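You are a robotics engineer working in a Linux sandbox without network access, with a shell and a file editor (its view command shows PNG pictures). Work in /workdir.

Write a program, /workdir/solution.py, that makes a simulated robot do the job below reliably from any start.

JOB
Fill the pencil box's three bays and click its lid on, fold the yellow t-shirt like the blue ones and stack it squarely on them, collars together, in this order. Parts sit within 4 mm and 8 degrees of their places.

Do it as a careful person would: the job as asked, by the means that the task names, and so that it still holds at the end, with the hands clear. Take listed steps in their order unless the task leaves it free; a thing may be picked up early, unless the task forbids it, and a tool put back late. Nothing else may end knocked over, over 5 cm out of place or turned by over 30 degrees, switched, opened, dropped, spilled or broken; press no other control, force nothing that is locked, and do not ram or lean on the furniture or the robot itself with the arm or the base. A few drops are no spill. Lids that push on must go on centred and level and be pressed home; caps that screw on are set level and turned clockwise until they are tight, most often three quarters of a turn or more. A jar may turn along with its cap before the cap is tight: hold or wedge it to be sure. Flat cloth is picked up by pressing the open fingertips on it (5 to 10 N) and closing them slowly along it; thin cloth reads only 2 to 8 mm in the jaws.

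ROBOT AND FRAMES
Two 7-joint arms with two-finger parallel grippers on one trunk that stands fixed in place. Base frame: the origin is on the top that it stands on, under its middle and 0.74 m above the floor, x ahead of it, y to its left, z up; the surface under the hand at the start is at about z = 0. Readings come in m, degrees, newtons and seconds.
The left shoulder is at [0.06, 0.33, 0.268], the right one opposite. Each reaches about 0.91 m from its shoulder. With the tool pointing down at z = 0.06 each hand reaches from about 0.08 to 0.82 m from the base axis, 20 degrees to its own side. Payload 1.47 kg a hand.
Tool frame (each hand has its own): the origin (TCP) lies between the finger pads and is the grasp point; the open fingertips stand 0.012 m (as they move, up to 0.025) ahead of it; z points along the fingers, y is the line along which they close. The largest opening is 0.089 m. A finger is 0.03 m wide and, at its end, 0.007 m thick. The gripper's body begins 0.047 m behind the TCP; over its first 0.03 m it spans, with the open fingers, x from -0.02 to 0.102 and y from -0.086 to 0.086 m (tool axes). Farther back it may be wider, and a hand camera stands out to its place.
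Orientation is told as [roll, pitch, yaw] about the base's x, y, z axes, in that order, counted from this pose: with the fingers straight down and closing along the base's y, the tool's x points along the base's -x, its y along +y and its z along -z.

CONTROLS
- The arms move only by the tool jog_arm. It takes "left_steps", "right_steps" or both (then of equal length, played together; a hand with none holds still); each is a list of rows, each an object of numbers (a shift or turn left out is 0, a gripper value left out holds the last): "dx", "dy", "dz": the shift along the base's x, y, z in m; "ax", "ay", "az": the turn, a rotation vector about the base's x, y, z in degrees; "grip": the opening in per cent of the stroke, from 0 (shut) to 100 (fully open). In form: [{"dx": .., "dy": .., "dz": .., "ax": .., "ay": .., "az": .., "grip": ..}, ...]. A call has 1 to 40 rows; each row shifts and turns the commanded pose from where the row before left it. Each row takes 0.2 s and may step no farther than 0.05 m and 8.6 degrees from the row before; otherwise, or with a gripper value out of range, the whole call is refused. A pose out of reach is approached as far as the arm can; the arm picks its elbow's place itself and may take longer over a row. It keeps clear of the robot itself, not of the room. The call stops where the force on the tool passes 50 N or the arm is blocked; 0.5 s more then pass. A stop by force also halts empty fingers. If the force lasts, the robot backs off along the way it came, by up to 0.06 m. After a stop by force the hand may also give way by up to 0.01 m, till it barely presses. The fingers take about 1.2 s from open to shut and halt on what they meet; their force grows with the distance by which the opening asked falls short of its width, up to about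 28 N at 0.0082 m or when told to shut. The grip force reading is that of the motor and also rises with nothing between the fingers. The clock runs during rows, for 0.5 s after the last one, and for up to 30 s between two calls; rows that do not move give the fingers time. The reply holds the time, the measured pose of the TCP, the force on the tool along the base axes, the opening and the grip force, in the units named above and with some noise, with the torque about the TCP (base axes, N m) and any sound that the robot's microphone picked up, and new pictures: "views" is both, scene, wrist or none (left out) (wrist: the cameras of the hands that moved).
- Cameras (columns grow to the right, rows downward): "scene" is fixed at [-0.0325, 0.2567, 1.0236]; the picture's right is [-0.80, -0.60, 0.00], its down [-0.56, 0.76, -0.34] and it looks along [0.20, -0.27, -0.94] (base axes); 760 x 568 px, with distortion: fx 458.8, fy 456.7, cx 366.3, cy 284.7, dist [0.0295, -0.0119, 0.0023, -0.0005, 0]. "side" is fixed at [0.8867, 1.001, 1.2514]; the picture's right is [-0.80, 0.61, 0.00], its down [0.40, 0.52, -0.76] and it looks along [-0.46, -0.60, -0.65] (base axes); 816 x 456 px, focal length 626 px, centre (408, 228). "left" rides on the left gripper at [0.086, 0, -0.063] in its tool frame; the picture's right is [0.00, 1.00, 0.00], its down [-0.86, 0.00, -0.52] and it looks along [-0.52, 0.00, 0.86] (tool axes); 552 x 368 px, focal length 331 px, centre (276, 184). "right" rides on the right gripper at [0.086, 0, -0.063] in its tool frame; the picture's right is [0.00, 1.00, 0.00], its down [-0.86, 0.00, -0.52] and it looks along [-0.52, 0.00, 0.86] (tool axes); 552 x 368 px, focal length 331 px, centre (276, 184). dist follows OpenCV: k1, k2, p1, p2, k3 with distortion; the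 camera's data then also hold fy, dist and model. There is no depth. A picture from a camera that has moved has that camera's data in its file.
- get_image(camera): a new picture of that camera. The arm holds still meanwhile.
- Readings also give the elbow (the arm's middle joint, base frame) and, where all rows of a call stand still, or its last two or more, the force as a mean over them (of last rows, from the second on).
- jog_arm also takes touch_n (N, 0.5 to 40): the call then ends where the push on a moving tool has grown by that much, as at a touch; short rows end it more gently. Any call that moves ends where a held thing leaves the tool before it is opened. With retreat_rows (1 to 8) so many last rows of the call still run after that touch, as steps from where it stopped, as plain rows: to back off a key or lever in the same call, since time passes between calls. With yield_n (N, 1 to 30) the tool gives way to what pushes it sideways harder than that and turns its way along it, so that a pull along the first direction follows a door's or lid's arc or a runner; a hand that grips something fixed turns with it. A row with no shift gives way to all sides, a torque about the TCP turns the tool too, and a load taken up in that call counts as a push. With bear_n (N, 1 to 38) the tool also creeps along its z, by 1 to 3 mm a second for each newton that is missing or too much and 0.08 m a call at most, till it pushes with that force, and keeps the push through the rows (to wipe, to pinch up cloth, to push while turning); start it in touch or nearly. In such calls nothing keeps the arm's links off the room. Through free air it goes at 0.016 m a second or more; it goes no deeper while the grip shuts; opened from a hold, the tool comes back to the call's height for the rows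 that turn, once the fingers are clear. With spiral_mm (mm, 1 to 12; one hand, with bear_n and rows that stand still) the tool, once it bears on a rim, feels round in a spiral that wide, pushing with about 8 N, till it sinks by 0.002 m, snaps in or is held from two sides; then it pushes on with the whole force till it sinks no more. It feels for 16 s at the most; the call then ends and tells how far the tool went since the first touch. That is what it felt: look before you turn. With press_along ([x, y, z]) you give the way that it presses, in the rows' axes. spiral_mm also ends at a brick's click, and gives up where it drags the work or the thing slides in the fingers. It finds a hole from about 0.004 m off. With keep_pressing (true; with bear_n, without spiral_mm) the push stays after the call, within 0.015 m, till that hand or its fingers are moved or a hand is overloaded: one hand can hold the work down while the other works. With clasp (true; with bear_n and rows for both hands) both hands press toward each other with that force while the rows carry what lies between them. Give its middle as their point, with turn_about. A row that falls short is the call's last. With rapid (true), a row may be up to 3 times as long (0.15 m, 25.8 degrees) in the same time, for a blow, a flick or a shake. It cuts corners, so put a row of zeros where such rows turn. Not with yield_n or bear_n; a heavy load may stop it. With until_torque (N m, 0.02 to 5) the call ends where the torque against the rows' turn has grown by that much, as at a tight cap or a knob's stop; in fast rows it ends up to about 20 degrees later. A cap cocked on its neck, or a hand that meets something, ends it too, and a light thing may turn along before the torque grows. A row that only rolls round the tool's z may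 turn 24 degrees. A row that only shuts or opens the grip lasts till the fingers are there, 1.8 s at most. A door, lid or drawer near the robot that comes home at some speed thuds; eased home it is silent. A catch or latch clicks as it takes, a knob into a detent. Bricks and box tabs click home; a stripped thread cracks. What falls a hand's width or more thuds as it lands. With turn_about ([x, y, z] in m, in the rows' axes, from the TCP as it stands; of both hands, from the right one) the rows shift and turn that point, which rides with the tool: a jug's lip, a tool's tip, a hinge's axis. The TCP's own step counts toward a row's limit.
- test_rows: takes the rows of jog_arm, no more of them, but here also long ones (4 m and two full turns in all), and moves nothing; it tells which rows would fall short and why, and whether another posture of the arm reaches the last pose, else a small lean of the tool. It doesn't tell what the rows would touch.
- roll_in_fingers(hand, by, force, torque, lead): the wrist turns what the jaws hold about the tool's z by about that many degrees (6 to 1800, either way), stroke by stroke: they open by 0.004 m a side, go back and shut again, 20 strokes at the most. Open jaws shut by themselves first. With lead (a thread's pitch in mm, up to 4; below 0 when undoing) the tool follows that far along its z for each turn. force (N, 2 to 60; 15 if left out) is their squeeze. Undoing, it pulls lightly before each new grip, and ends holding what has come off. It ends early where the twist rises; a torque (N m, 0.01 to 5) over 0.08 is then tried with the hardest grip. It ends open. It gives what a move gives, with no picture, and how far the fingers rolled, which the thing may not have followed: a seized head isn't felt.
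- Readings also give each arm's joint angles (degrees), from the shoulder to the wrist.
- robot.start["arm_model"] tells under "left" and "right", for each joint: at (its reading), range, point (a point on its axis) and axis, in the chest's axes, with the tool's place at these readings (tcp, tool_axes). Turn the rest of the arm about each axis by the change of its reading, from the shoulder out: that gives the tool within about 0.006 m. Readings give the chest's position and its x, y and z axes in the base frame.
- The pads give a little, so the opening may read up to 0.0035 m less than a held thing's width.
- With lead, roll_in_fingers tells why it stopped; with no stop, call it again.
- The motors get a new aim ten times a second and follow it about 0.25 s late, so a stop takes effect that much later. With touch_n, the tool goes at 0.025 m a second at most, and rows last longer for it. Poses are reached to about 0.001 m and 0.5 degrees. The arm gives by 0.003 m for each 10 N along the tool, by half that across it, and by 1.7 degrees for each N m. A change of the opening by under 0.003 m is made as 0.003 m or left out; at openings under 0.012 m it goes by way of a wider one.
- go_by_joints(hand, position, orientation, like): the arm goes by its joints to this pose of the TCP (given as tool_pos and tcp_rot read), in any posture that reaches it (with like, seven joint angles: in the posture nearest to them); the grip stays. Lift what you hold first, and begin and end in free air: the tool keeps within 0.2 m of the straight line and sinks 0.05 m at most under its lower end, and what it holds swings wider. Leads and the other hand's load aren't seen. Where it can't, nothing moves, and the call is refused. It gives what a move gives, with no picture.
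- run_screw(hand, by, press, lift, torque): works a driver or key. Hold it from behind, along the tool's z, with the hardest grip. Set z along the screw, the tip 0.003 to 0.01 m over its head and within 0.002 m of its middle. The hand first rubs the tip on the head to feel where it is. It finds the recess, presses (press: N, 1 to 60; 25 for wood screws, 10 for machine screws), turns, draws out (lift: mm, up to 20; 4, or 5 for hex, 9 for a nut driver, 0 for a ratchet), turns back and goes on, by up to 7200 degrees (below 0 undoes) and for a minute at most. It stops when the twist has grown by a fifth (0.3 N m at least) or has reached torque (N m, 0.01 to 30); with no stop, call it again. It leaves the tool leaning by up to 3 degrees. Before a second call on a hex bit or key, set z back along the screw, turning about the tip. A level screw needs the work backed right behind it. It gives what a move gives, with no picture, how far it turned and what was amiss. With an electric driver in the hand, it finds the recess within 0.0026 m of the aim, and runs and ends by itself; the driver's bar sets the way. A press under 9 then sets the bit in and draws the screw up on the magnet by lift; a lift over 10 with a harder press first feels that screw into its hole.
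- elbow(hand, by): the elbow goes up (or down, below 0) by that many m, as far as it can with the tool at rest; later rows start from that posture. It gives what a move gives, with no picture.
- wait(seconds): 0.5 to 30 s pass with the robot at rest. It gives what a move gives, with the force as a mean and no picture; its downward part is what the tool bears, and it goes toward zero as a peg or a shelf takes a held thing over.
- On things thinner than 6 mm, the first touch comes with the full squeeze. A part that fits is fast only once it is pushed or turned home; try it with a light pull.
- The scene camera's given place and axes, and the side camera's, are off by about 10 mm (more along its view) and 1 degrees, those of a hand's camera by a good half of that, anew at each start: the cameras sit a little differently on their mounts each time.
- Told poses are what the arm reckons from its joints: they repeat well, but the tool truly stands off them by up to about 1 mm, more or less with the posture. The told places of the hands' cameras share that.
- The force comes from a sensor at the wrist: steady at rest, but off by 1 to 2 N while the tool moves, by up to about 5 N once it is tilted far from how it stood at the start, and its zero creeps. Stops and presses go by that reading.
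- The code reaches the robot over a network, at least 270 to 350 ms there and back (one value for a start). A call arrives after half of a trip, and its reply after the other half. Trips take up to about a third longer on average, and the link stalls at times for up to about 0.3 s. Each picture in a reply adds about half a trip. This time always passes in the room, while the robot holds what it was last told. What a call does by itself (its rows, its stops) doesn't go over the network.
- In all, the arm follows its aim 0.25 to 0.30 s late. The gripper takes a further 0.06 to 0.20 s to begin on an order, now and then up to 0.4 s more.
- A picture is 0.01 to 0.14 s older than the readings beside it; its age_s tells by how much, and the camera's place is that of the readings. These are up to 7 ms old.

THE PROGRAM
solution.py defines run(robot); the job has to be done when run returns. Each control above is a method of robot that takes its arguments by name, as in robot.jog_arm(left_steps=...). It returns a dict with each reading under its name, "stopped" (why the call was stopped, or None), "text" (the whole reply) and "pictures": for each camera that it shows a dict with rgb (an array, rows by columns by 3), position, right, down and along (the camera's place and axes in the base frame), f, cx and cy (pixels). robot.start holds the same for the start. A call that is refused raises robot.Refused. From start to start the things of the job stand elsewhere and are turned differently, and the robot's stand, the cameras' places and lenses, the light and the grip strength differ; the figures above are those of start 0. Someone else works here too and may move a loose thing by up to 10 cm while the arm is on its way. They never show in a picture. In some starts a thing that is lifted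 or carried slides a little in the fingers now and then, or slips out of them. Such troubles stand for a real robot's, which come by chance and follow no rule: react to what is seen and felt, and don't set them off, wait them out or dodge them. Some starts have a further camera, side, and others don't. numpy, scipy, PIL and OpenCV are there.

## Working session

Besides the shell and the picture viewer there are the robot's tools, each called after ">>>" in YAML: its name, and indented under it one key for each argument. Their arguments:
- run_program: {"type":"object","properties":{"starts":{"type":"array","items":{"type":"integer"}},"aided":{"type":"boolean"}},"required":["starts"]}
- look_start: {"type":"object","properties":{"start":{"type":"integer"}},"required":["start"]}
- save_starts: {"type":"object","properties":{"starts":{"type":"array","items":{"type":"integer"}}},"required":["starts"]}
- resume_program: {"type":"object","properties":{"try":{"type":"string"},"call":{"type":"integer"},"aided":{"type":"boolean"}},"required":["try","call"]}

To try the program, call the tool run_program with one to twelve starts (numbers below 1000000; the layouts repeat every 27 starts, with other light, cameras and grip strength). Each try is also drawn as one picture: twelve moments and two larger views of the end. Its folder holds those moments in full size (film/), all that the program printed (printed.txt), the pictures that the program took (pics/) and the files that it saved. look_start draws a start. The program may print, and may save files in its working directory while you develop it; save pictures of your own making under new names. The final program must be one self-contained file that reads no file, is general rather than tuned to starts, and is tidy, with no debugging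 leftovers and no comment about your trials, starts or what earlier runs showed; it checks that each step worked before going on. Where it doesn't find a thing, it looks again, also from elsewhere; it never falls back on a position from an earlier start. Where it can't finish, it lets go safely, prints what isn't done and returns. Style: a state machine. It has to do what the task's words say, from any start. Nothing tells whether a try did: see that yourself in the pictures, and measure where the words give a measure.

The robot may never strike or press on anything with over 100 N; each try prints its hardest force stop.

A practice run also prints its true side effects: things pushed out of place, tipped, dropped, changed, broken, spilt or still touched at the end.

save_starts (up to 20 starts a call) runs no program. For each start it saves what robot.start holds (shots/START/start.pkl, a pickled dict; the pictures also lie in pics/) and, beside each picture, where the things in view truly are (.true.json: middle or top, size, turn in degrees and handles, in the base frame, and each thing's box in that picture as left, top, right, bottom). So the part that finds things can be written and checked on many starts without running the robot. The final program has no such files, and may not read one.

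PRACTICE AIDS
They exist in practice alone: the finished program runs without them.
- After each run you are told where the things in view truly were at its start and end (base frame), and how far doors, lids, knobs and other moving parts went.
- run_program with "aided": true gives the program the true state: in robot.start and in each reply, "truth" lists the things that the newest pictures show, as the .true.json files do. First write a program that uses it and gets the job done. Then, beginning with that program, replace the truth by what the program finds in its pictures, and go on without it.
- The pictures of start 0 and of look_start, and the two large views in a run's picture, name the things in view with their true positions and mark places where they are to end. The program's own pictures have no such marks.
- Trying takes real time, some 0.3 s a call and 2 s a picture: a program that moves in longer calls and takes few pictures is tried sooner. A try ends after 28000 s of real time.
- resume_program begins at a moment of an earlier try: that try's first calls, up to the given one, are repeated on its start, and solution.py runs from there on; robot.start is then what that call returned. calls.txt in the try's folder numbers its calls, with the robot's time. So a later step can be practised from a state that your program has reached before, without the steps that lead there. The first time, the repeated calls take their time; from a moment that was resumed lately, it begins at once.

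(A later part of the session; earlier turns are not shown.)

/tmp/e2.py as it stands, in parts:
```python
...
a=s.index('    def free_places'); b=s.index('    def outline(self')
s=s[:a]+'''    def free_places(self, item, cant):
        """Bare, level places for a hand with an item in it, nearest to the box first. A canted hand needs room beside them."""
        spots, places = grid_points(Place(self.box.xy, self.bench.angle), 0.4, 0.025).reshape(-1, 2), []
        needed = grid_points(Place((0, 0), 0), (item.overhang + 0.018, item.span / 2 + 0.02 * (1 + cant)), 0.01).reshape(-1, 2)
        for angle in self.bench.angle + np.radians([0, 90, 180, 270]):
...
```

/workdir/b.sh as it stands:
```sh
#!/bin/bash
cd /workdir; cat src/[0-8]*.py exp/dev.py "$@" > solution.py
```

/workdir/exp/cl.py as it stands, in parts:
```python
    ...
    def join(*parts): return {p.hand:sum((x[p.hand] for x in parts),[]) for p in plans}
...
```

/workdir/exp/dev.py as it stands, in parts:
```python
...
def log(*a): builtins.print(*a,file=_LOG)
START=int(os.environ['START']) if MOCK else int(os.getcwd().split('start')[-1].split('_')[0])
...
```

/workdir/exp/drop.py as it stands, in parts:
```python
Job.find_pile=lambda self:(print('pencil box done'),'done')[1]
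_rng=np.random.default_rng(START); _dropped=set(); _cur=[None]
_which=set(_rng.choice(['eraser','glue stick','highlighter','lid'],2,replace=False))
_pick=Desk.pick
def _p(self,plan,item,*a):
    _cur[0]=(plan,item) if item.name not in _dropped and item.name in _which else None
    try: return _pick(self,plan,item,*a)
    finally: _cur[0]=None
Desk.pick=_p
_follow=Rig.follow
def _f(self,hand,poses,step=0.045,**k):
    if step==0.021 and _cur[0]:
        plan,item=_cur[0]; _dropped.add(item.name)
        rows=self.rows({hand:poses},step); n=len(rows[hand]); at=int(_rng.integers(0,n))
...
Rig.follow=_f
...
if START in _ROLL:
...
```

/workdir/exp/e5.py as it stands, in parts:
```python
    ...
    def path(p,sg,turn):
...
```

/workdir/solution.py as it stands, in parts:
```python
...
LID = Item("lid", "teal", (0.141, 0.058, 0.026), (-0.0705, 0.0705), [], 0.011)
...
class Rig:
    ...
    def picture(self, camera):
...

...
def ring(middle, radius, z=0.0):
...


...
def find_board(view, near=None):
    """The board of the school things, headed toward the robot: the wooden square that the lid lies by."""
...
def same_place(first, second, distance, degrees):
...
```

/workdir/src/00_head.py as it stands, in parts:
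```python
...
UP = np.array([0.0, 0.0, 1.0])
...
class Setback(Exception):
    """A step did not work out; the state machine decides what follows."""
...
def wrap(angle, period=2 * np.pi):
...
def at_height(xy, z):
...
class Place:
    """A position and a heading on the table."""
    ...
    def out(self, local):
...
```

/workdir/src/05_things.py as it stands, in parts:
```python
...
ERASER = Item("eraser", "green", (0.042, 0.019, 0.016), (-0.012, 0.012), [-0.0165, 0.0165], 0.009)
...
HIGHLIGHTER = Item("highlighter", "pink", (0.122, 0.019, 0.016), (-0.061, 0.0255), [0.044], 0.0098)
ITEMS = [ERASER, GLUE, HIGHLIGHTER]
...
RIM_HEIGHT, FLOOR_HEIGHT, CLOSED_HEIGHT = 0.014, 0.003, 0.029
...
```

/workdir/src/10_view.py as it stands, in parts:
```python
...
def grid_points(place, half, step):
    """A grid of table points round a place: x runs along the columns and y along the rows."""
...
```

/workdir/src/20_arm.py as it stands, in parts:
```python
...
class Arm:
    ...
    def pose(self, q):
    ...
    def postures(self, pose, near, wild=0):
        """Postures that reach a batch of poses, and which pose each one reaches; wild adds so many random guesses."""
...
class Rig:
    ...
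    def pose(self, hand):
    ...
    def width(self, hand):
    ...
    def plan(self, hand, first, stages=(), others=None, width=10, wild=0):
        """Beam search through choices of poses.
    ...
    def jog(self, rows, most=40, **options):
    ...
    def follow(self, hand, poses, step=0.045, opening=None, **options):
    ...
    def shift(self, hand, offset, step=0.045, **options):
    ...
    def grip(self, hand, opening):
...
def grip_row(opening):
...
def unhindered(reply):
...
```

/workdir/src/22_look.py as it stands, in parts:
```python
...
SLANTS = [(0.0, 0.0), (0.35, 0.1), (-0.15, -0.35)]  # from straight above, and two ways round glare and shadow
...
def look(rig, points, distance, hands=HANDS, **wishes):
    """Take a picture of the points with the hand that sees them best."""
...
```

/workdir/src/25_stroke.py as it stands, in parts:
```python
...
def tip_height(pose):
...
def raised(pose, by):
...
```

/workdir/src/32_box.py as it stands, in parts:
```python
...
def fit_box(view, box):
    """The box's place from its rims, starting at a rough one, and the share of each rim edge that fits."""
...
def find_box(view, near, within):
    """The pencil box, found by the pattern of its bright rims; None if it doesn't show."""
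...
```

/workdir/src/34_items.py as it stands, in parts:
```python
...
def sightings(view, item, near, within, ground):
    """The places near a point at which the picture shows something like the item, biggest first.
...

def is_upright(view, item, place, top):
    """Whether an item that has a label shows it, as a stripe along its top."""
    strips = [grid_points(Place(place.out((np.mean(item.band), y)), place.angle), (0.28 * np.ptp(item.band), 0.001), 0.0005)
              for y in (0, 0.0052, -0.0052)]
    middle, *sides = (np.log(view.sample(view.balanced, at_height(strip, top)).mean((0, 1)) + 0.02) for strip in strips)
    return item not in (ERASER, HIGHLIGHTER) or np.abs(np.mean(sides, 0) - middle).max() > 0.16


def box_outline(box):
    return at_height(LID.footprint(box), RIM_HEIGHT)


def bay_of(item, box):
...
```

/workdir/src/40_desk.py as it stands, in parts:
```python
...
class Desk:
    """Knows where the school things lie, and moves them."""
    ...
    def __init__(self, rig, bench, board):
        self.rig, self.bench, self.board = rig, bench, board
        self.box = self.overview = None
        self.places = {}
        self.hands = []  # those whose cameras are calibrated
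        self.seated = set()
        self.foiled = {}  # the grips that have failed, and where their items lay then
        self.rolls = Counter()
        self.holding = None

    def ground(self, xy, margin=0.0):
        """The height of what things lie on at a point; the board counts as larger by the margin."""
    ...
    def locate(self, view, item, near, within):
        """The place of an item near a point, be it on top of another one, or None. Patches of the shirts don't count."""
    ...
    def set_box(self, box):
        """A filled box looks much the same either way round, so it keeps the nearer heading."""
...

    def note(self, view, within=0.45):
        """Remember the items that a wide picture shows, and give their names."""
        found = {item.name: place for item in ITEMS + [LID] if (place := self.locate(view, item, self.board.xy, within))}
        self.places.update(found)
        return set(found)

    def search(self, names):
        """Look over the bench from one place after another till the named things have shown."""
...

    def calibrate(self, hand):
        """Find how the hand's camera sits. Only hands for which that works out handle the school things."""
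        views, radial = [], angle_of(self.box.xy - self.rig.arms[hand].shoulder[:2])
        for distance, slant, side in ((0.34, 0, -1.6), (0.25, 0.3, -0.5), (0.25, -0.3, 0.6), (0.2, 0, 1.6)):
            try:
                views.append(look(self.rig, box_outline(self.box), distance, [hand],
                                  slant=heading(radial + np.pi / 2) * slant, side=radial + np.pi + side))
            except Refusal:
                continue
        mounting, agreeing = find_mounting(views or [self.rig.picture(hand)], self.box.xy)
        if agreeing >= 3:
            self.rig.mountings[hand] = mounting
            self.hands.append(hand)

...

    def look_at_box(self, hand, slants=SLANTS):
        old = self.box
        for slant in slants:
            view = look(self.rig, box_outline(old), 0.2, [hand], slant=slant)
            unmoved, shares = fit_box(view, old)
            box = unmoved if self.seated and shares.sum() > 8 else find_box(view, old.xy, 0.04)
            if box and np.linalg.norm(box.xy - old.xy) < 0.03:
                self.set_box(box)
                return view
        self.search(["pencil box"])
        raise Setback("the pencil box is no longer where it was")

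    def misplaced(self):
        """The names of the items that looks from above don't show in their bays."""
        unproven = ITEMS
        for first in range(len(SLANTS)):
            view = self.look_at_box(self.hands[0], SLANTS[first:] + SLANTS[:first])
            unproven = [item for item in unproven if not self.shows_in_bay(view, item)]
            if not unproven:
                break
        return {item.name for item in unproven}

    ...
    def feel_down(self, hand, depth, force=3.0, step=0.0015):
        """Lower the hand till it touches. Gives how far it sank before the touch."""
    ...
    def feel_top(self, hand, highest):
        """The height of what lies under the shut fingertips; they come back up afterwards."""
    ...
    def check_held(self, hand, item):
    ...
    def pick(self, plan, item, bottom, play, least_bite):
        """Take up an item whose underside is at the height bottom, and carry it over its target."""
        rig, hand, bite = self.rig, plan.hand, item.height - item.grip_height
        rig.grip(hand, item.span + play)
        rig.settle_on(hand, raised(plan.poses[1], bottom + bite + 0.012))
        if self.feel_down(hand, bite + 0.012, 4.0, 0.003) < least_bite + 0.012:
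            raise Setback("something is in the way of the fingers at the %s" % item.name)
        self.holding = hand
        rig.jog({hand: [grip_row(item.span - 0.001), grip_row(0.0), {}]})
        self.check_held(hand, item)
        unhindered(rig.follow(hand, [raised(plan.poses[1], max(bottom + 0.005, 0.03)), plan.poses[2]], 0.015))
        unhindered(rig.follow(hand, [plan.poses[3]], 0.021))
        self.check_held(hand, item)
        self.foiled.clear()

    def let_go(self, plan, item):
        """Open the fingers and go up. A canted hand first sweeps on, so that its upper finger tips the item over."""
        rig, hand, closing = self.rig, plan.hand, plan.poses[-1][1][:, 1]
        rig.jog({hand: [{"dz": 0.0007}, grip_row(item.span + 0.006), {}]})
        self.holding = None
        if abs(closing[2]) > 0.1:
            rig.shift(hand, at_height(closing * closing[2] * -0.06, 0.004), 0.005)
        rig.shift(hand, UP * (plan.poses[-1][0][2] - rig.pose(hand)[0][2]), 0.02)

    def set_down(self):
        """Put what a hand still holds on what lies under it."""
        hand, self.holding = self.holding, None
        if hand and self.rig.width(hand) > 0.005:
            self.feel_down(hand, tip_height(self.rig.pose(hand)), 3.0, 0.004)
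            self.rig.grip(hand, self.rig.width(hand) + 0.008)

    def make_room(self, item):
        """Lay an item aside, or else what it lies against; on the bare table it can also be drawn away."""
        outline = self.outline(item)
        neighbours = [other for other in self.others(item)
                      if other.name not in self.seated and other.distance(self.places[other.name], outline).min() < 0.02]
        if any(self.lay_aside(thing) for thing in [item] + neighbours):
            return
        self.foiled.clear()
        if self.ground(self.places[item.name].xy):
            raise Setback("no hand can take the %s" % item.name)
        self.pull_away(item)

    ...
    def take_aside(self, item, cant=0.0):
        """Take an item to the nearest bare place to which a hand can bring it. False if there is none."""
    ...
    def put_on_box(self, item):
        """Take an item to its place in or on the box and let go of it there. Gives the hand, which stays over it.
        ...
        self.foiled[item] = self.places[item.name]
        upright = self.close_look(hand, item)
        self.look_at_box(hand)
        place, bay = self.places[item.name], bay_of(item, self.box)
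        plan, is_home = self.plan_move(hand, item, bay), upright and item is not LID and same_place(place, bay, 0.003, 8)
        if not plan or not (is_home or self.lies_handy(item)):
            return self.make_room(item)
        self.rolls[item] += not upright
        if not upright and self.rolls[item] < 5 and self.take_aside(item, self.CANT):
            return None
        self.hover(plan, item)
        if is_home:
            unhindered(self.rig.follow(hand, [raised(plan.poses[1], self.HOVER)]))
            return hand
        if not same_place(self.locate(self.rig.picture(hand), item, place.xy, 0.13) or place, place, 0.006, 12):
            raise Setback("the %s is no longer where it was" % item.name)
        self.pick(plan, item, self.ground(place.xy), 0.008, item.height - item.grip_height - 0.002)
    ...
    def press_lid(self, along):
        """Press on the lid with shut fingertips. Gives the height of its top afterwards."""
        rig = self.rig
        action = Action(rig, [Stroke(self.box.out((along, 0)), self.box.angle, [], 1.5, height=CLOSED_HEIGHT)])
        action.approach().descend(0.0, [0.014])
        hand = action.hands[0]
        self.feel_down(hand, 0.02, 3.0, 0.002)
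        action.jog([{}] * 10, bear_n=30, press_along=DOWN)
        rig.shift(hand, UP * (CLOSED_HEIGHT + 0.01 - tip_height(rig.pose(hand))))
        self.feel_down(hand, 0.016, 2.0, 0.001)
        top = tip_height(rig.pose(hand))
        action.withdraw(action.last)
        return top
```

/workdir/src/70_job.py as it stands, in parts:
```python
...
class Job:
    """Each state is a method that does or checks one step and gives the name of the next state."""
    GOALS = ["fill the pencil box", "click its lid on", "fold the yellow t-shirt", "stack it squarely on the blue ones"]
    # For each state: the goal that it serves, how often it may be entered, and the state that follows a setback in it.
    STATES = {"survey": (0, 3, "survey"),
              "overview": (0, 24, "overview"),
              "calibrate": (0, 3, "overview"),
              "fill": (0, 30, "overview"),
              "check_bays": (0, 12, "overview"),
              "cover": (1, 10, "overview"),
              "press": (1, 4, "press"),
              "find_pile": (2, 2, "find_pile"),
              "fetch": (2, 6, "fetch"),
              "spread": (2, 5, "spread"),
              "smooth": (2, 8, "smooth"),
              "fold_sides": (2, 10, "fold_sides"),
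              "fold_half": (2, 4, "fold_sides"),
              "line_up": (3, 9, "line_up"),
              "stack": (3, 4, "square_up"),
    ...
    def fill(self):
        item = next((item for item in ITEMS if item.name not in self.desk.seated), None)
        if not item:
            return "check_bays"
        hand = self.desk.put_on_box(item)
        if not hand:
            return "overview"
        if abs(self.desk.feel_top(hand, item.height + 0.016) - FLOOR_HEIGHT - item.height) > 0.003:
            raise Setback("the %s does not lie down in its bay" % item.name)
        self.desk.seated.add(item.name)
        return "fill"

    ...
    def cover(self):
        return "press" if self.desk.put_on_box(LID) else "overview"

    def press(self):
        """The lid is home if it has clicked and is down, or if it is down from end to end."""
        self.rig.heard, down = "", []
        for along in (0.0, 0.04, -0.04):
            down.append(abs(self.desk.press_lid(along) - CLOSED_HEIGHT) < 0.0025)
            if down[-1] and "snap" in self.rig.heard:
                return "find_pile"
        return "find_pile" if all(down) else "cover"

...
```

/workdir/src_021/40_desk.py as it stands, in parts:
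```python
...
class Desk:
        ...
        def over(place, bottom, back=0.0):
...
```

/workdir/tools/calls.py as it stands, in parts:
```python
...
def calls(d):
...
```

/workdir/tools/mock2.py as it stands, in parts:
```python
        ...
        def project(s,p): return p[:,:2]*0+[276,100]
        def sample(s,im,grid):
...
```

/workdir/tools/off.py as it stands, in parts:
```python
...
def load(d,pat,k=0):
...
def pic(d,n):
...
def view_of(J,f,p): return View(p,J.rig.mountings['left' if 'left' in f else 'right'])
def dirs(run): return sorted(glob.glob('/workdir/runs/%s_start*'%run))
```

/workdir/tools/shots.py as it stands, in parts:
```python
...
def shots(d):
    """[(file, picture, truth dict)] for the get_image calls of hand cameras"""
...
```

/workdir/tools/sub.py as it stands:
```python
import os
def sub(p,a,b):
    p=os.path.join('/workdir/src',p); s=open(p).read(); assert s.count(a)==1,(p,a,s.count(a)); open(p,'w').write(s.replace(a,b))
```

```bash
cd /workdir && rm -f view/a.png; cat > /tmp/a2.py <<'EOF'
exec(open('/workdir/tools/off.py').read())
ims=[]
for s,n in ((33,126),(33,153),(33,267),(22,192),(23,78),(23,115)):
    d='/workdir/runs/029_start%d'%s; r=pic(d,n); f,p=r[0],r[1]
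    im=cv2.resize(p['rgb'][84:284,126:426],None,fx=1.6,fy=1.6,interpolation=cv2.INTER_CUBIC); ims.append(im)
cv2.imwrite('/workdir/view/a.png',np.vstack([np.hstack(ims[:3]),np.hstack(ims[3:])])[...,::-1])
EOF
python3 /tmp/a2.py
```

```text
(no output)
```

View /workdir/view/a.png

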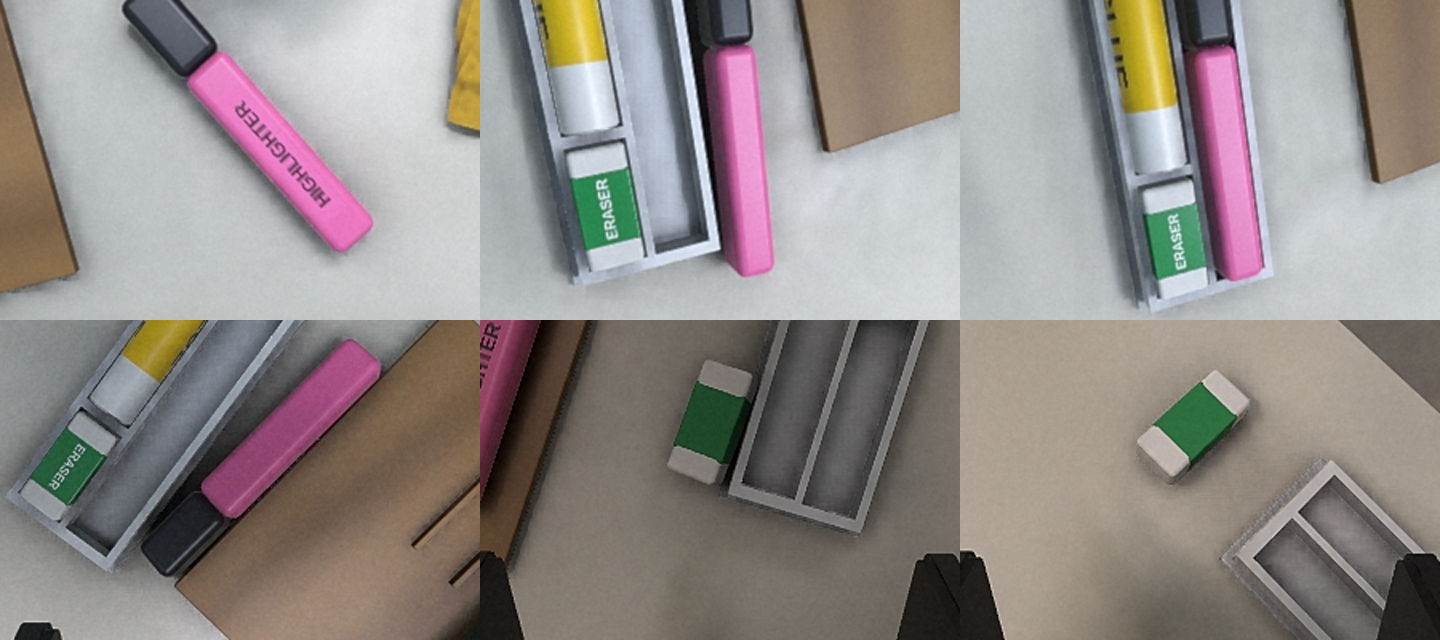

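```bash
cd /workdir && cat > /tmp/a3.py <<'EOF'
exec(open('/workdir/tools/off.py').read())
import io,contextlib
from collections import defaultdict
R=defaultdict(list)
for run in ('023','024','028','029'):
  for d in dirs(run):
    try: J=load(d,'*_fill')
    except Exception as e: continue
    C=calls(d); S=shots(d); k=-1; T={}; cnt=Counter()
    for i,(c,a,r) in enumerate(C):
        T.update({t['name']:t for t in r.get('truth',[])})
        if c!='get_image' or a['camera']=='scene': continue
        k+=1; f,p=S[k][:2]; v=view_of(J,f,p)
        for it,name in ((ERASER,'school eraser'),(HIGHLIGHTER,'flat highlighter')):
            t=T.get(name)
            if not t or t['centre'][2]>0.03: continue
            dist=np.linalg.norm(v.position-t['centre']); px=v.project(t['centre'])
            if abs(dist-0.17-0.3*it.length)>0.025 or np.abs(px-[276,170]).max()>60: continue
            key=(it.name,int(round(t['tilt']/90))); cnt[key]+=1
            if cnt[key]>5: continue
            pl=next(sightings(v,it,np.array(t['centre'][:2]),0.1,J.desk.ground),None)
            if not pl: continue
            g=grid_points(Place(pl.out((np.mean(it.band),0)),pl.angle),(0.36*np.ptp(it.band),0.002),0.0005)
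            im=np.log(v.sample(v.gray,at_height(g,J.desk.ground(pl.xy)+it.height))+0.02)
            from scipy import signal
            R[key].append((signal.detrend(im,axis=1).std(),(im-ndimage.gaussian_filter1d(im,8,axis=1)).std()))
for k in sorted(R):
    a=np.array(R[k]); print(k,len(a),np.percentile(a,[0,5,50,95,100],axis=0).T)
EOF
python3 /tmp/a3.py
```

```text
('eraser', 0) 147 [[0.012 0.053 0.112 0.16  0.177]
 [0.012 0.05  0.108 0.156 0.173]]
('eraser', 1) 10 [[0.004 0.004 0.009 0.014 0.015]
 [0.004 0.004 0.009 0.015 0.016]]
('eraser', 2) 15 [[0.008 0.009 0.014 0.026 0.028]
 [0.008 0.008 0.013 0.026 0.03 ]]
('highlighter', 0) 172 [[0.06  0.131 0.177 0.238 0.261]
 [0.036 0.093 0.13  0.175 0.211]]
('highlighter', 1) 15 [[0.006 0.006 0.012 0.022 0.023]
 [0.004 0.004 0.008 0.012 0.013]]
('highlighter', 2) 5 [[0.009 0.01  0.016 0.018 0.019]
 [0.008 0.008 0.01  0.011 0.011]]
```

```bash
cd /workdir && python3 - <<'EOF'
s=open('/tmp/a3.py').read()
s=s.replace("R[key].append((signal.detrend(im,axis=1).std(),(im-ndimage.gaussian_filter1d(im,8,axis=1)).std()))","c=v.sample(v.balanced,at_height(g,J.desk.ground(pl.xy)+it.height)); R[key].append([(lambda m:(m-ndimage.gaussian_filter1d(m,10,axis=1)).std((0,1)).max())(np.log(c+o)) for o in (0.05,0.15,0.3)])")
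exec(s)
EOF
grep -n "DROP lid" -A60 runs/029_start21/log.txt | grep -v "^  #.*jog\|go_by" | head -40; sed -n 30,123p src/32_box.py
```

```text
('eraser', 0) 147 [[0.018 0.063 0.134 0.206 0.227]
 [0.013 0.056 0.115 0.175 0.193]
 [0.009 0.048 0.096 0.145 0.158]]
('eraser', 1) 10 [[0.006 0.007 0.014 0.024 0.027]
 [0.005 0.006 0.01  0.016 0.017]
 [0.003 0.004 0.007 0.012 0.012]]
('eraser', 2) 15 [[0.011 0.014 0.02  0.045 0.045]
 [0.009 0.01  0.015 0.031 0.031]
 [0.006 0.008 0.011 0.022 0.024]]
('highlighter', 0) 172 [[0.038 0.096 0.137 0.188 0.224]
 [0.032 0.086 0.115 0.154 0.171]
 [0.027 0.075 0.098 0.131 0.142]]
('highlighter', 1) 15 [[0.006 0.007 0.012 0.018 0.019]
 [0.005 0.006 0.01  0.015 0.016]
 [0.004 0.005 0.009 0.012 0.013]]
('highlighter', 2) 5 [[0.013 0.013 0.016 0.018 0.018]
 [0.011 0.011 0.014 0.015 0.015]
 [0.008 0.009 0.011 0.012 0.012]]
460:DROP lid 5 11
461-SETBACK cover dropped for practice
462-  #379 jog_arm real 2.9 (1080) t=698.0  ('l', [0.2905, 0.0083, 0.0722], [-0.1, -0.1, 0.2], 0.0247)
463-  #380 jog_arm real 2.0 (1082) t=699.3  ('l', [0.2905, 0.0087, 0.1094], [-0.2, -0.1, 0.2], 0.0247)
464-STATE overview 11 call 380 real 1082 t 699.3
466-  #382 jog_arm real 2.7 (1088) t=703.7  ('l', [0.1872, -0.0286, 0.4081], [-0.2, 0.1, 0.2], 0.0888)
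467-  #383 get_image real 1.4 (1090) t=None 
468-BOARD (0.197, -0.060, 133.7)
469-BENCH [0.382 0.371] 133.5
470-STATE fill 13 call 383 real 1091 t 703.7
471-STATE check_bays 2 call 383 real 1091 t 703.7
473-  #385 jog_arm real 1.4 (1095) t=708.2  ('l', [0.2965, 0.0248, 0.1178], [-0.3, 0.1, 0.5], 0.0888)
474-  #386 get_image real 1.1 (1096) t=None 
476-  #388 jog_arm real 1.3 (1101) t=711.6  ('l', [0.3337, 0.035, 0.1272], [-0.3, 0.0, 0.0], 0.0888)
477-  #389 get_image real 1.0 (1102) t=None 
479-  #391 jog_arm real 1.9 (1107) t=715.2  ('l', [0.281, 0.0386, 0.1125], [-0.2, -0.2, 0.6], 0.0888)
480-  #392 get_image real 1.3 (1108) t=None 
482-  #394 jog_arm real 1.2 (1114) t=719.2  ('l', [0.185, -0.0258, 0.4081], [-0.2, -0.2, 0.5], 0.0888)
483-  #395 get_image real 1.2 (1115) t=None 
484-BOARD (0.198, -0.061, 134.0)
485-SETBACK check_bays the pencil box is no longer where it was
486-STATE overview 12 call 395 real 1116 t 719.2
488-  #397 jog_arm real 1.6 (1120) t=722.5  ('l', [0.185, -0.0257, 0.4081], [-0.1, -0.1, 0.4], 0.0888)
489-  #398 get_image real 1.3 (1121) t=None 
490-BOARD (0.198, -0.060, 133.2)
491-BENCH [0.382 0.373] 134.5
492-STATE fill 14 call 398 real 1122 t 722.5
493-STATE check_bays 3 call 398 real 1122 t 722.5
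495-  #400 jog_arm real 2.2 (1128) t=727.1  ('l', [0.2942, 0.0195, 0.1182], [-0.1, -0.1, 0.2], 0.0888)
496-  #401 get_image real 1.0 (1129) t=None 
498-  #403 jog_arm real 1.8 (1134) t=730.4  ('l', [0.3317, 0.0303, 0.127], [-0.3, 0.1, 0.2], 0.0888)
499-  #404 get_image real 1.1 (1135) t=None 
501-  #406 jog_arm real 1.2 (1140) t=734.2  ('l', [0.2795, 0.0331, 0.1124], [-0.3, 0.0, 0.4], 0.0888)
502-  #407 get_image real 1.4 (1141) t=None 
504-  #409 jog_arm real 1.5 (1146) t=738.2  ('l', [0.186, -0.0267, 0.4084], [0.0, 0.0, 0.3], 0.0888)
505-  #410 get_image real 1.2 (1148) t=None 
506-BOARD (0.198, -0.061, 133.5)
510-  #414 jog_arm real 4.0 (1162) t=747.3  ('r', [0.2796, 0.0634, 0.4076], [-0.2, -0.6, 0.7], 0.0883)
511-  #415 get_image real 1.1 (1163) t=None 
513-  #417 jog_arm real 1.8 (1169) t=751.8  ('r', [0.1085, -0.0779, 0.3986], [0.0, -0.3, 0.2], 0.0883)


def trace(view, edges, reach):
    """Where the picture steps from dark to bright within reach of the edges: edge numbers and pixels."""
    counts = (np.linalg.norm(edges[:, 1] - edges[:, 0], axis=1) / 3).astype(int) + 1
    which = np.repeat(np.arange(len(edges)), counts)
    share = np.concatenate([np.linspace(0.15, 0.85, count) for count in counts])[:, None]
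    starts, normals = edges[which, 0] * (1 - share) + edges[which, 1] * share, edge_normals(edges)[which]
    offsets = np.arange(-reach - 2, reach + 2.01, 0.125)
    pixels = starts[:, None] + normals[:, None] * offsets[:, None]
    values = ndimage.map_coordinates(view.gray, [pixels[..., 1], pixels[..., 0]], order=1, cval=np.nan)
    slope = np.nan_to_num(ndimage.gaussian_filter1d(values, 5, axis=1, order=1))[:, 16:-16]
    peak = slope.argmax(1)
    found = (slope.max(1) > 0.002) & (peak > 0) & (peak < slope.shape[1] - 1)
    return which[found], pixels[found, peak[found] + 16]


def off_edges(edges, which, pixels):
    return ((pixels - edges[which, 0]) * edge_normals(edges)[which]).sum(1)


def trace_box(view, box, reach):
    which, pixels = trace(view, box_edges(view, box), reach)
    seen = picture_margin(pixels) > -10
    return which[seen], pixels[seen]


def fit_box(view, box):
    """The box's place from its rims, starting at a rough one, and the share of each rim edge that fits."""
    for reach in (4, 2.5, 2):
        traced = trace_box(view, box, reach)
        if len(traced[0]) < 30:
            return box, np.zeros(12)
        fit = optimize.least_squares(lambda p: off_edges(box_edges(view, Place(p, p[2])), *traced), [*box.xy, box.angle],
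                                     loss="cauchy", f_scale=0.6, x_scale=[0.001, 0.001, 0.01])
        box = Place(fit.x, fit.x[2])
    edges = box_edges(view, box)
    wanted = np.linalg.norm(edges[:, 1] - edges[:, 0], axis=1) / 3 + 0.5
    return box, np.bincount(traced[0][np.abs(fit.fun) < 1.3], minlength=12) / wanted


def find_box(view, near, within):
    """The pencil box, found by the pattern of its bright rims; None if it doesn't show."""
    step = 0.0015
    points = grid_points(Place(near, 0), within + 0.08, step)
    gray = view.sample(view.gray, at_height(points, RIM_HEIGHT))
    gray = cv2.GaussianBlur(np.log(np.where(gray > 0, gray, 1) + 0.1), (0, 0), 0.7)
    lines = np.minimum(cv2.morphologyEx(gray, cv2.MORPH_TOPHAT, disc(3)), 0.3)
    patch = grid_points(Place((0, 0), 0), 0.08, step)
    inner = (slice(len(patch) // 2, -(len(patch) // 2)),) * 2
    spread = np.sqrt(cv2.blur(lines ** 2, patch.shape[:2]) - cv2.blur(lines, patch.shape[:2]) ** 2 + 1e-4)[inner]
    found = []
    for angle in np.radians(np.arange(0, 180, 3)):
        local = Place((0, 0), angle).into(patch)
        rims = (np.abs(local) < BOX_HALF).all(-1)
        for bay in BAYS.values():
            rims &= ~((local > bay[:2]) & (local < bay[2:])).all(-1)
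        rims = cv2.GaussianBlur(rims.astype(np.float32), (0, 0), 0.9)
        match = cv2.matchTemplate(lines, (rims - rims.mean()) / rims.std() / rims.size, cv2.TM_CCORR) / spread
        found.append((match.max(), Place(points[inner].reshape(-1, 2)[match.argmax()], angle)))
    score, box = max(found, key=lambda entry: entry[0])
    box, shares = max((fit_box(view, Place(box.xy, box.angle + turn)) for turn in (0, np.pi)), key=lambda f: f[1].sum())
    return box if score > 0.3 and np.median(shares) > 0.6 else None


def fit_fingers(views):
    """The mounting of a hand camera as far as its view of the open fingers tells it, and the fingers' traced edges."""
    mounting = np.zeros(6)
    for reach in (45, 20, 8, 3):
        traced = [np.concatenate(part) for part in zip(*(trace(view, finger_edges(mounting), reach) for view in views))]
        mounting = optimize.least_squares(lambda m: np.r_[off_edges(finger_edges(m), *traced), 8 * m / MOUNTING_SPREAD],
                                          mounting, loss="soft_l1", f_scale=reach / 6, x_scale=0.01).x
    return mounting, traced


def find_mounting(views, near):
    """How a hand camera truly sits, so that its fingers and the box near a point fit all its pictures.

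    Gives the mounting and the number of pictures that agree with it."""
    mounting, fingers = fit_fingers(views)
    views = [View(view.picture, mounting) for view in views]
    seen = [(view, box) for view in views if (box := find_box(view, near, 0.05))]
    if not seen:
        return mounting, 0
    rims = [(view.picture, trace_box(view, box, 2)) for view, box in seen]

    def rim_misses(p):
        return [off_edges(box_edges(View(picture, p[:6]), Place(p[6:], p[8])), *traced) for picture, traced in rims]

    def misses(p):
        return np.concatenate([off_edges(finger_edges(p[:6]), *fingers), *rim_misses(p), 3 * p[:6] / MOUNTING_SPREAD])

    fit = optimize.least_squares(misses, np.r_[mounting, seen[0][1].xy, seen[0][1].angle], loss="soft_l1", x_scale=0.01).x
    return fit[:6], sum(np.percentile(np.abs(miss), 80) < 2.5 for miss in rim_misses(fit))
```

```bash
cd /workdir && cat > /tmp/e3.py <<'EOF'
import sys; sys.path.insert(0,'tools')
from sub import sub
s=open('src/34_items.py').read()
a=s.index('def is_upright'); b=s.index('def box_outline')
s=s[:a]+'''def is_upright(view, item, place, top):
    """Whether an item that has lettering on its top shows it."""
    strip = grid_points(Place(place.out((np.mean(item.band), 0)), place.angle), (0.36 * np.ptp(item.band), 0.002), 0.0005)
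    colours = np.log(view.sample(view.balanced, at_height(strip, top)) + 0.3)
    return item not in (ERASER, HIGHLIGHTER) or (colours - ndimage.gaussian_filter1d(colours, 10, axis=1)).std((0, 1)).max() > 0.033


'''+s[b:]
open('src/34_items.py','w').write(s)
s=open('src/40_desk.py').read()
a=s.index('    def look_at_box'); b=s.index('    def misplaced')
s=s[:a]+'''    def box_by_filling(self, view):
        """The place of the full box as the three items in it tell it, or None."""
        seen = [self.locate(view, item, self.box.xy, 0.13) for item in ITEMS]
        if not all(seen):
            return None
        angle = self.box.angle + wrap(seen[-1].angle - self.box.angle, np.pi)
        middles = np.array([place.xy - bay_of(item, Place((0, 0), angle)).xy for item, place in zip(ITEMS, seen)])
        return Place(middles.mean(0), angle) if np.ptp(middles, axis=0).max() < 0.006 else None

    def look_at_box(self, hand, slants=SLANTS):
        old, views = self.box, []
        for slant in slants:
            views.append(look(self.rig, box_outline(old), 0.2, [hand], slant=slant))
            unmoved, shares = fit_box(views[-1], old)
            box = unmoved if self.seated and shares.sum() > 8 else find_box(views[-1], old.xy, 0.04)
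            if box and np.linalg.norm(box.xy - old.xy) < 0.03:
                self.set_box(box)
                return views[-1]
        for view in views:
            if box := self.box_by_filling(view):
                self.set_box(box)
                return view
        self.search(["pencil box"])
        raise Setback("the pencil box is no longer where it was")

'''+s[b:]
a=s.index('    def let_go'); b=s.index('    def make_room')
s=s[:a]+'''    def let_go(self, plan, item):
        """Open the fingers and go up. A canted hand only loosens them and sweeps on, so that the upper one tips the item over."""
        rig, hand, closing = self.rig, plan.hand, plan.poses[-1][1][:, 1]
        self.holding = None
        if abs(closing[2]) < 0.1:
            rig.jog({hand: [{"dz": 0.0007}, grip_row(item.span + 0.006), {}]})
        else:
            rig.jog({hand: [grip_row(rig.width(hand) + 0.0035), {}]})
            rig.shift(hand, at_height(closing * closing[2] * -0.07, 0.002), 0.004)
        rig.shift(hand, UP * (plan.poses[-1][0][2] - rig.pose(hand)[0][2]), 0.02)

    def set_down(self):
        """Put what a hand still holds back where it was taken."""
        plan, self.holding = self.holding, None
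        if plan and self.rig.width(plan.hand) > 0.005:
            position, axes = self.rig.pose(plan.hand)
            if np.linalg.norm((position - plan.poses[1][0])[:2]) > 0.02:
                self.rig.follow(plan.hand, [(at_height(position, plan.poses[2][0][2]), axes), raised(plan.poses[1], self.CARRY)], 0.02)
            self.feel_down(plan.hand, tip_height(self.rig.pose(plan.hand)), 3.0, 0.004)
            self.rig.grip(plan.hand, self.rig.width(plan.hand) + 0.008)

'''+s[b:]
s=s.replace("        self.holding = hand\n","        self.holding = plan\n").replace("        self.holding = None\n\n    def ground","        self.holding = None  # the plan of the hand that holds something\n\n    def ground")
s=s.replace('''        unhindered(rig.follow(hand, [plan.poses[3]], 0.021))
        self.check_held(hand, item)
''','''        stopped = rig.follow(hand, [plan.poses[3]], 0.021)["stopped"]
        self.check_held(hand, item)
        if stopped:
            rig.unreached[hand].append(plan.postures[0])
            raise Setback(stopped)
''')
open('src/40_desk.py','w').write(s)
sub('70_job.py','''        if abs(self.desk.feel_top(hand, item.height + 0.016) - FLOOR_HEIGHT - item.height) > 0.003:''','''        if not item.height - 0.002 < self.desk.feel_top(hand, item.height + 0.016) - FLOOR_HEIGHT < item.width + 0.002:''')
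EOF
python3 /tmp/e3.py; cat > exp/roll.py <<'EOF'
_ROLL={1:ERASER,13:ERASER,5:HIGHLIGHTER,17:HIGHLIGHTER,2:HIGHLIGHTER,3:ERASER}
def _f2(self):
    if self.visits['fill']<=4:
        self.desk.take_aside(_ROLL[START],Desk.CANT); return 'overview'
    return 'done'
Job.fill=_f2
EOF
./b.sh exp/roll.py; grep -h "^TOP" runs/02[34]_start*/log.txt | awk '{print $2}' | sort -n | uniq -c | awk '{printf "%s:%s ",$2,$1}'
```

```text
0.0187:1 0.0188:1 0.0190:1 0.0191:8 0.0192:8 0.0193:4 0.0194:9 0.0195:6 0.0196:3 0.0198:2 0.0207:1 0.0208:1 0.0220:1 0.0221:1 0.0222:3 0.0223:4 0.0224:2 0.0225:8 0.0227:1 0.0228:1 0.0239:1 0.0248:1 0.0249:1 
```

>>> run_program:
  starts: [1,5,13,17]
  aided: true

```text
start 1: the program ran to its end; ended at 324 s after 174 calls; force stops 0; side effects: none; picture: runs/030_start1/film.png
truly, at the start (base frame, m): pencil box middle [0.292, 0.092, 0.007], turned 159.0 degrees; flat highlighter middle [0.244, -0.025, 0.014], turned 135.0 degrees; small glue stick middle [0.234, -0.085, 0.016], turned 135.0 degrees; school eraser middle [0.393, -0.113, 0.008], turned -132.0 degrees; pencil box lid middle [0.166, -0.102, 0.019], turned 135.0 degrees; yellow t-shirt middle [-0.073, 0.165, 0.032], its own corners (two of the hem, then the upper outer ends) [[-0.01, 0.213, 0.001], [-0.065, 0.166, 0.001], [-0.169, 0.219, 0.001], [0.015, 0.132, 0.001]], the middle of its top edge [-0.155, 0.137, 0.005], 21% lying open; school things board middle [0.202, -0.067, 0.006], turned 135.0 degrees
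truly, at the end (base frame, m): pencil box middle [0.292, 0.092, 0.007], turned 159.0 degrees; flat highlighter middle [0.244, -0.025, 0.014], turned 135.0 degrees; small glue stick middle [0.234, -0.085, 0.016], turned 135.0 degrees; school eraser middle [0.326, -0.008, 0.008], turned -134.0 degrees; pencil box lid middle [0.166, -0.102, 0.019], turned 135.0 degrees; yellow t-shirt middle [-0.073, 0.165, 0.032], its own corners (two of the hem, then the upper outer ends) [[-0.01, 0.213, 0.001], [-0.065, 0.166, 0.001], [-0.169, 0.219, 0.001], [0.015, 0.132, 0.001]], the middle of its top edge [-0.155, 0.137, 0.005], 21% lying open; school things board middle [0.202, -0.067, 0.006], turned 135.0 degrees
truly, parts that move: pedal bin lid turns from 0 (shut) to 94 (open) degrees: -0 at the start, -0 to -0 on the way, -0 at the end

start 5: the program ran to its end; ended at 333 s after 169 calls; force stops 0; side effects: none; picture: runs/030_start5/film.png
truly, at the start (base frame, m): pencil box middle [0.331, 0.006, 0.007], turned 127.0 degrees; flat highlighter middle [0.281, -0.071, 0.014], turned 130.0 degrees; small glue stick middle [0.265, -0.13, 0.016], turned 130.0 degrees; school eraser middle [0.477, -0.009, 0.008], turned 132.0 degrees; pencil box lid middle [0.197, -0.142, 0.019], turned 130.0 degrees; yellow t-shirt middle [-0.071, 0.142, 0.032], its own corners (two of the hem, then the upper outer ends) [[-0.004, 0.185, 0.001], [-0.063, 0.143, 0.001], [-0.162, 0.204, 0.001], [0.015, 0.102, 0.001]], the middle of its top edge [-0.155, 0.121, 0.005], 20% lying open; school things board middle [0.235, -0.109, 0.006], turned 130.0 degrees
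truly, at the end (base frame, m): pencil box middle [0.331, 0.006, 0.007], turned 127.0 degrees; flat highlighter middle [0.261, 0.081, 0.008], turned -137.0 degrees; small glue stick middle [0.265, -0.13, 0.016], turned 130.0 degrees; school eraser middle [0.477, -0.009, 0.008], turned 132.0 degrees; pencil box lid middle [0.197, -0.142, 0.019], turned 130.0 degrees; yellow t-shirt middle [-0.071, 0.142, 0.032], its own corners (two of the hem, then the upper outer ends) [[-0.004, 0.185, 0.001], [-0.063, 0.143, 0.001], [-0.162, 0.204, 0.001], [0.015, 0.102, 0.001]], the middle of its top edge [-0.155, 0.121, 0.005], 20% lying open; school things board middle [0.235, -0.11, 0.006], turned 130.0 degrees

start 13: the program ran to its end; ended at 303 s after 171 calls; force stops 0; side effects: none; picture: runs/030_start13/film.png
truly, at the start (base frame, m): pencil box middle [0.199, 0.456, 0.007], turned -115.0 degrees; flat highlighter middle [0.308, 0.385, 0.014], turned -135.0 degrees; small glue stick middle [0.368, 0.375, 0.016], turned -135.0 degrees; school eraser middle [0.346, 0.17, 0.008], turned -163.0 degrees; pencil box lid middle [0.385, 0.308, 0.019], turned -135.0 degrees; yellow t-shirt middle [0.135, 0.065, 0.032], its own corners (two of the hem, then the upper outer ends) [[0.088, 0.13, 0.001], [0.134, 0.073, 0.001], [0.078, -0.029, 0.001], [0.17, 0.153, 0.001]], the middle of its top edge [0.161, -0.018, 0.005], 21% lying open; school things board middle [0.35, 0.343, 0.006], turned -135.0 degrees
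truly, at the end (base frame, m): pencil box middle [0.199, 0.456, 0.007], turned -115.0 degrees; flat highlighter middle [0.308, 0.385, 0.014], turned -135.0 degrees; small glue stick middle [0.368, 0.375, 0.016], turned -135.0 degrees; school eraser middle [0.3, 0.489, 0.008], turned 135.0 degrees; pencil box lid middle [0.385, 0.308, 0.019], turned -135.0 degrees; yellow t-shirt middle [0.135, 0.065, 0.032], its own corners (two of the hem, then the upper outer ends) [[0.088, 0.13, 0.001], [0.134, 0.073, 0.001], [0.078, -0.029, 0.001], [0.17, 0.153, 0.001]], the middle of its top edge [0.161, -0.018, 0.005], 21% lying open; school things board middle [0.35, 0.343, 0.006], turned -135.0 degrees
truly, parts that move: pedal bin lid turns from 0 (shut) to 94 (open) degrees: -0 at the start, -0 to -0 on the way, -0 at the end

start 17: the program ran to its end; ended at 281 s after 154 calls; force stops 0; side effects: none; picture: runs/030_start17/film.png
truly, at the start (base frame, m): pencil box middle [0.198, 0.426, 0.007], turned -118.0 degrees; flat highlighter middle [0.316, 0.381, 0.014], turned -135.0 degrees; small glue stick middle [0.376, 0.37, 0.016], turned -135.0 degrees; school eraser middle [0.256, 0.218, 0.008], turned 39.0 degrees; pencil box lid middle [0.393, 0.303, 0.019], turned -135.0 degrees; yellow t-shirt middle [0.131, 0.034, 0.032], its own corners (two of the hem, then the upper outer ends) [[0.067, 0.081, 0.001], [0.128, 0.041, 0.001], [0.105, -0.073, 0.001], [0.138, 0.128, 0.001]], the middle of its top edge [0.18, -0.037, 0.005], 20% lying open; school things board middle [0.358, 0.339, 0.006], turned -135.0 degrees
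truly, at the end (base frame, m): pencil box middle [0.141, 0.391, 0.007], turned -117.0 degrees; flat highlighter middle [0.224, 0.472, 0.008], turned -47.0 degrees; small glue stick middle [0.376, 0.37, 0.016], turned -135.0 degrees; school eraser middle [0.256, 0.218, 0.008], turned 39.0 degrees; pencil box lid middle [0.393, 0.303, 0.019], turned -135.0 degrees; yellow t-shirt middle [0.131, 0.034, 0.032], its own corners (two of the hem, then the upper outer ends) [[0.067, 0.081, 0.001], [0.128, 0.041, 0.001], [0.105, -0.073, 0.001], [0.138, 0.128, 0.001]], the middle of its top edge [0.18, -0.037, 0.005], 20% lying open; school things board middle [0.358, 0.339, 0.006], turned -135.0 degrees
truly, parts that move: pedal bin lid turns from 0 (shut) to 94 (open) degrees: -0 at the start, -0 to -0 on the way, -0 at the end
```

```bash
cd /workdir && sed -i "s/t\['tilt'\]/t.get('tilt',0)/g" tools/tilt.py; python3 tools/tilt.py 030 1 eraser;python3 tools/tilt.py 030 13 eraser; python3 tools/tilt.py 030 5 highl; python3 tools/tilt.py 030 17 highl; python3 tools/trace.py 030 17 0 160 | cut -c1-220 | tail -30; python3 tools/trace.py 030 1 59 64 all
```

```text
0 [-168, 155, 8] 69 tilt 0 | 59 [77, -71, 11] 155 tilt 37 | 60 [76, -70, 11] 155 tilt 32 | 61 [73, -80, 10] 155 tilt 90 | 96 [-57, 80, 12] 66 tilt 128 | 97 [-59, 80, 13] 66 tilt 133 | 98 [-68, 84, 8] 67 tilt 180 | 130 [-58, 76, 12] 66 tilt 142 | 131 [-57, 77, 12] 66 tilt 148 | 132 [-69, 81, 10] 67 tilt 90 | 166 [-59, 77, 11] 66 tilt 52 | 167 [-60, 78, 11] 66 tilt 47 | 168 [-68, 81, 8] 67 tilt 0 | 
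0 [197, 254, 8] -48 tilt 0 | 65 [-62, 76, 11] -109 tilt 37 | 67 [-72, 79, 10] -109 tilt 90 | 98 [-64, 75, 12] -110 tilt 128 | 100 [-73, 78, 8] -109 tilt 180 | 131 [-62, 74, 12] -110 tilt 142 | 132 [-61, 73, 12] -110 tilt 149 | 133 [-73, 78, 10] -110 tilt 90 | 164 [-64, 74, 11] -110 tilt 52 | 165 [-65, 75, 11] -110 tilt 48 | 166 [-73, 78, 8] -110 tilt 0 | 
0 [-31, 86, 14] 3 tilt 0 | 60 [107, 16, 11] -81 tilt 38 | 61 [101, 16, 8] -82 tilt 0 | 92 [105, 12, 11] 98 tilt 38 | 93 [104, 12, 11] 98 tilt 31 | 94 [118, 14, 10] 98 tilt 90 | 131 [106, 15, 12] -81 tilt 52 | 132 [108, 15, 11] -81 tilt 46 | 133 [113, 16, 8] -81 tilt 0 | 161 [106, 11, 18] 97 tilt 38 | 162 [102, 11, 8] 96 tilt 0 | 
0 [-16, 125, 14] -17 tilt 0 | 57 [-108, 34, 11] 73 tilt 38 | 58 [-159, 69, 8] 72 tilt 0 | 84 [-107, 33, 11] 72 tilt 38 | 85 [-100, 31, 8] 72 tilt 0 | 111 [-105, 33, 11] 72 tilt 39 | 112 [-105, 32, 11] 72 tilt 32 | 113 [-117, 37, 10] 72 tilt 90 | 147 [-102, 35, 13] 70 tilt 128 | 148 [-100, 34, 13] 70 tilt 123 | 149 [-110, 37, 8] 70 tilt 180 | 
ASIDE highlighter (0.000, 0.000, 0.0) lean 0
BOARD (0.356, 0.344, -135.0)
BENCH [0.693 0.261] -135.0
UPRIGHT highlighter True
TOP 0.0149
#83 jog_arm t=142.7  ('l', [0.2751, 0.4999, 0.0752], [-0.1, 0.0, -0.5], 0.0191) | highlighter [275, 501, 49] -45
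#84 jog_arm t=144.5  ('l', [0.2305, 0.4814, 0.075], [0.7, 0.5, 0.2], 0.0191) | highlighter [219, 471, 54] -45
#85 jog_arm t=150.1 stopped in row 24 (left hand): the force on the tool changed by as much as was asked; the  ('l', [0. | highlighter [219, 471, 11] -45
#86 jog_arm t=151.6  ('l', [0.2308, 0.4815, 0.0322], [0.6, 0.3, 0.3], 0.0223) | highlighter [214, 466, 8] -45
ASIDE highlighter (0.000, 0.000, 0.0) lean 0
BOARD (0.356, 0.344, -136.0)
BENCH [0.693 0.265] -135.0
UPRIGHT highlighter True
TOP 0.0152
#110 jog_arm t=197.1  ('l', [0.2153, 0.4656, 0.0751], [-0.3, 0.0, -0.4], 0.0191) | highlighter [214, 467, 49] -45
#111 jog_arm t=199.0  ('l', [0.2299, 0.4809, 0.074], [0.5, 0.3, 0.1], 0.0191) | highlighter [217, 471, 53] -45
#112 jog_arm t=204.5 stopped in row 23 (left hand): the force on the tool changed by as much as was asked; the  ('l', [0 | highlighter [218, 470, 11] -45
#114 jog_arm t=208.6  ('l', [0.2547, 0.505, 0.0342], [0.4, 0.3, 0.2], 0.0223) | highlighter [227, 479, 10] -45
ASIDE highlighter (0.000, 0.000, 0.0) lean 0
BOARD (0.356, 0.339, -135.0)
BENCH [0.679 0.272] -136.0
UPRIGHT highlighter False
TOP 0.0186
#146 jog_arm t=263.0  ('l', [0.2281, 0.4801, 0.0751], [-0.1, -0.1, -0.5], 0.0159) | highlighter [228, 481, 49] -44
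#147 jog_arm t=264.8  ('l', [0.2305, 0.4768, 0.0743], [0.7, 0.4, 0.2], 0.0159) | highlighter [219, 467, 54] -47
#148 jog_arm t=270.2 stopped in row 22 (left hand): the force on the tool changed by as much as was asked; the  ('l', [0 | highlighter [218, 466, 13] -47
#150 jog_arm t=274.4  ('l', [0.2545, 0.4995, 0.0344], [0.5, 0.2, 0.0], 0.0188) | highlighter [224, 472, 8] -47
ASIDE highlighter (0.000, 0.000, 0.0) lean 0
BOARD (0.358, 0.341, -135.0)
BENCH [0.692 0.256] -134.5
#59 jog_arm t=102.3  ('l', [0.2576, 0.1968, 0.0741], [0.7, -0.4, 0.0], 0.018) | eraser [246, 185, 53] -46
#60 jog_arm t=107.8 stopped in row 23 (left hand): the force on the tool changed by as much as was asked; the  ('l', [0. | eraser [246, 186, 11] -46
#61 jog_arm t=109.2  ('l', [0.2579, 0.1969, 0.0322], [-0.1, -0.2, 1.4], 0.0217) |
#62 jog_arm t=111.9  ('l', [0.2822, 0.2211, 0.034], [0.2, -0.2, 0.1], 0.0211) | eraser [253, 193, 10] -46
#63 jog_arm t=113.5  ('l', [0.2816, 0.2207, 0.109], [0.4, 0.0, 0.2], 0.0211) |
ASIDE eraser (0.000, 0.000, 0.0) lean 0
#64 go_by_joints t=116.0  ('r', [0.3472, -0.0945, 0.3909], [-0.2, -0.2, 0.0], 0.0887) |
```

```bash
cd /workdir && cat > /tmp/e4.py <<'EOF'
import sys; sys.path.insert(0,'tools')
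from sub import sub
sub('40_desk.py','self.take_aside(item, self.CANT)','self.take_aside(item.grips[1], self.CANT)')
s=open('src/40_desk.py').read()
a=s.index('    def note(self'); b=s.index('    def calibrate')
s=s[:a]+'''    def note(self, view, box, within):
        """Remember the items that a wide picture shows, and the box if it shows; a hidden box goes with its lid. Gives their names."""
        found = {item.name: place for item in ITEMS + [LID] if (place := self.locate(view, item, self.board.xy, within))}
        if box:
            self.set_box(box)
            self.seated -= {item.name for item in ITEMS
                            if item.name in found and not same_place(found[item.name], bay_of(item, self.box), 0.015, 180)}
        elif self.closed and LID.name in found:
            self.set_box(found[LID.name])
        self.places.update(found)
        return set(found) | ({"pencil box"} if box else set())

    def search(self, names):
        """Look over the bench from one place after another till the named things have shown."""
        missing = set(names)
        for offset in ((0, -0.05), (0, -0.18), (0, 0.16), (-0.16, 0), (0.18, -0.05), (0.3, 0.2)):
            try:
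                view = look(self.rig, ring(self.board.out(offset), 0.2), 0.45)
            except Refusal:
                continue
            if offset == (0, -0.05) or not self.overview:
                self.overview, self.board = view, find_board(view, self.board.xy) or self.board
            missing -= self.note(view, find_box(view, self.board.xy, 0.34), 0.45)
            if not missing:
                return
        missing -= self.note(self.rig.picture("scene"), None, 0.8)
        if missing:
            raise Setback("nowhere to be seen: " + ", ".join(sorted(missing)))

'''+s[b:]
s=s.replace("        self.seated = set()\n","        self.seated, self.closed = set(), False\n")
s=s.replace('''        self.feel_down(hand, 0.02, 3.0, 0.002)
        action.jog''','''        if self.feel_down(hand, 0.022, 3.0, 0.002) > 0.02:
            raise Setback("the lid is no longer where it was")
        action.jog''')
open('src/40_desk.py','w').write(s)
sub('70_job.py','''        return "press" if self.desk.put_on_box(LID) else "overview"
''','''        self.desk.closed = False
        return "press" if self.desk.put_on_box(LID) else "overview"

    def find_lid(self):
        self.desk.search([LID.name])
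        return "press"
''')
sub('70_job.py','''        self.rig.heard, down = "", []''','''        self.desk.closed, self.rig.heard, down = True, "", []''')
sub('70_job.py','''"press": (1, 4, "press"),''','''"find_lid": (1, 4, "find_lid"),
              "press": (1, 6, "find_lid"),''')
sub('70_job.py','''        self.desk.search([LID.name])
        return "press"
''','''        self.desk.search([LID.name])
        return "press" if same_place(self.desk.places[LID.name], self.desk.box, 0.008, 8) else "overview"
''')
EOF
python3 /tmp/e4.py; sed -i 's/take_aside(_ROLL\[START\],/take_aside(_ROLL[START].grips[1],/' exp/roll.py exp/drop.py; sed -i 's/^_ROLL=.*/_ROLL={5:HIGHLIGHTER,17:HIGHLIGHTER}/' exp/drop.py; ./b.sh exp/drop.py; python3 -c "import ast;ast.parse(open('solution.py').read())"
```

```text
(no output)
```

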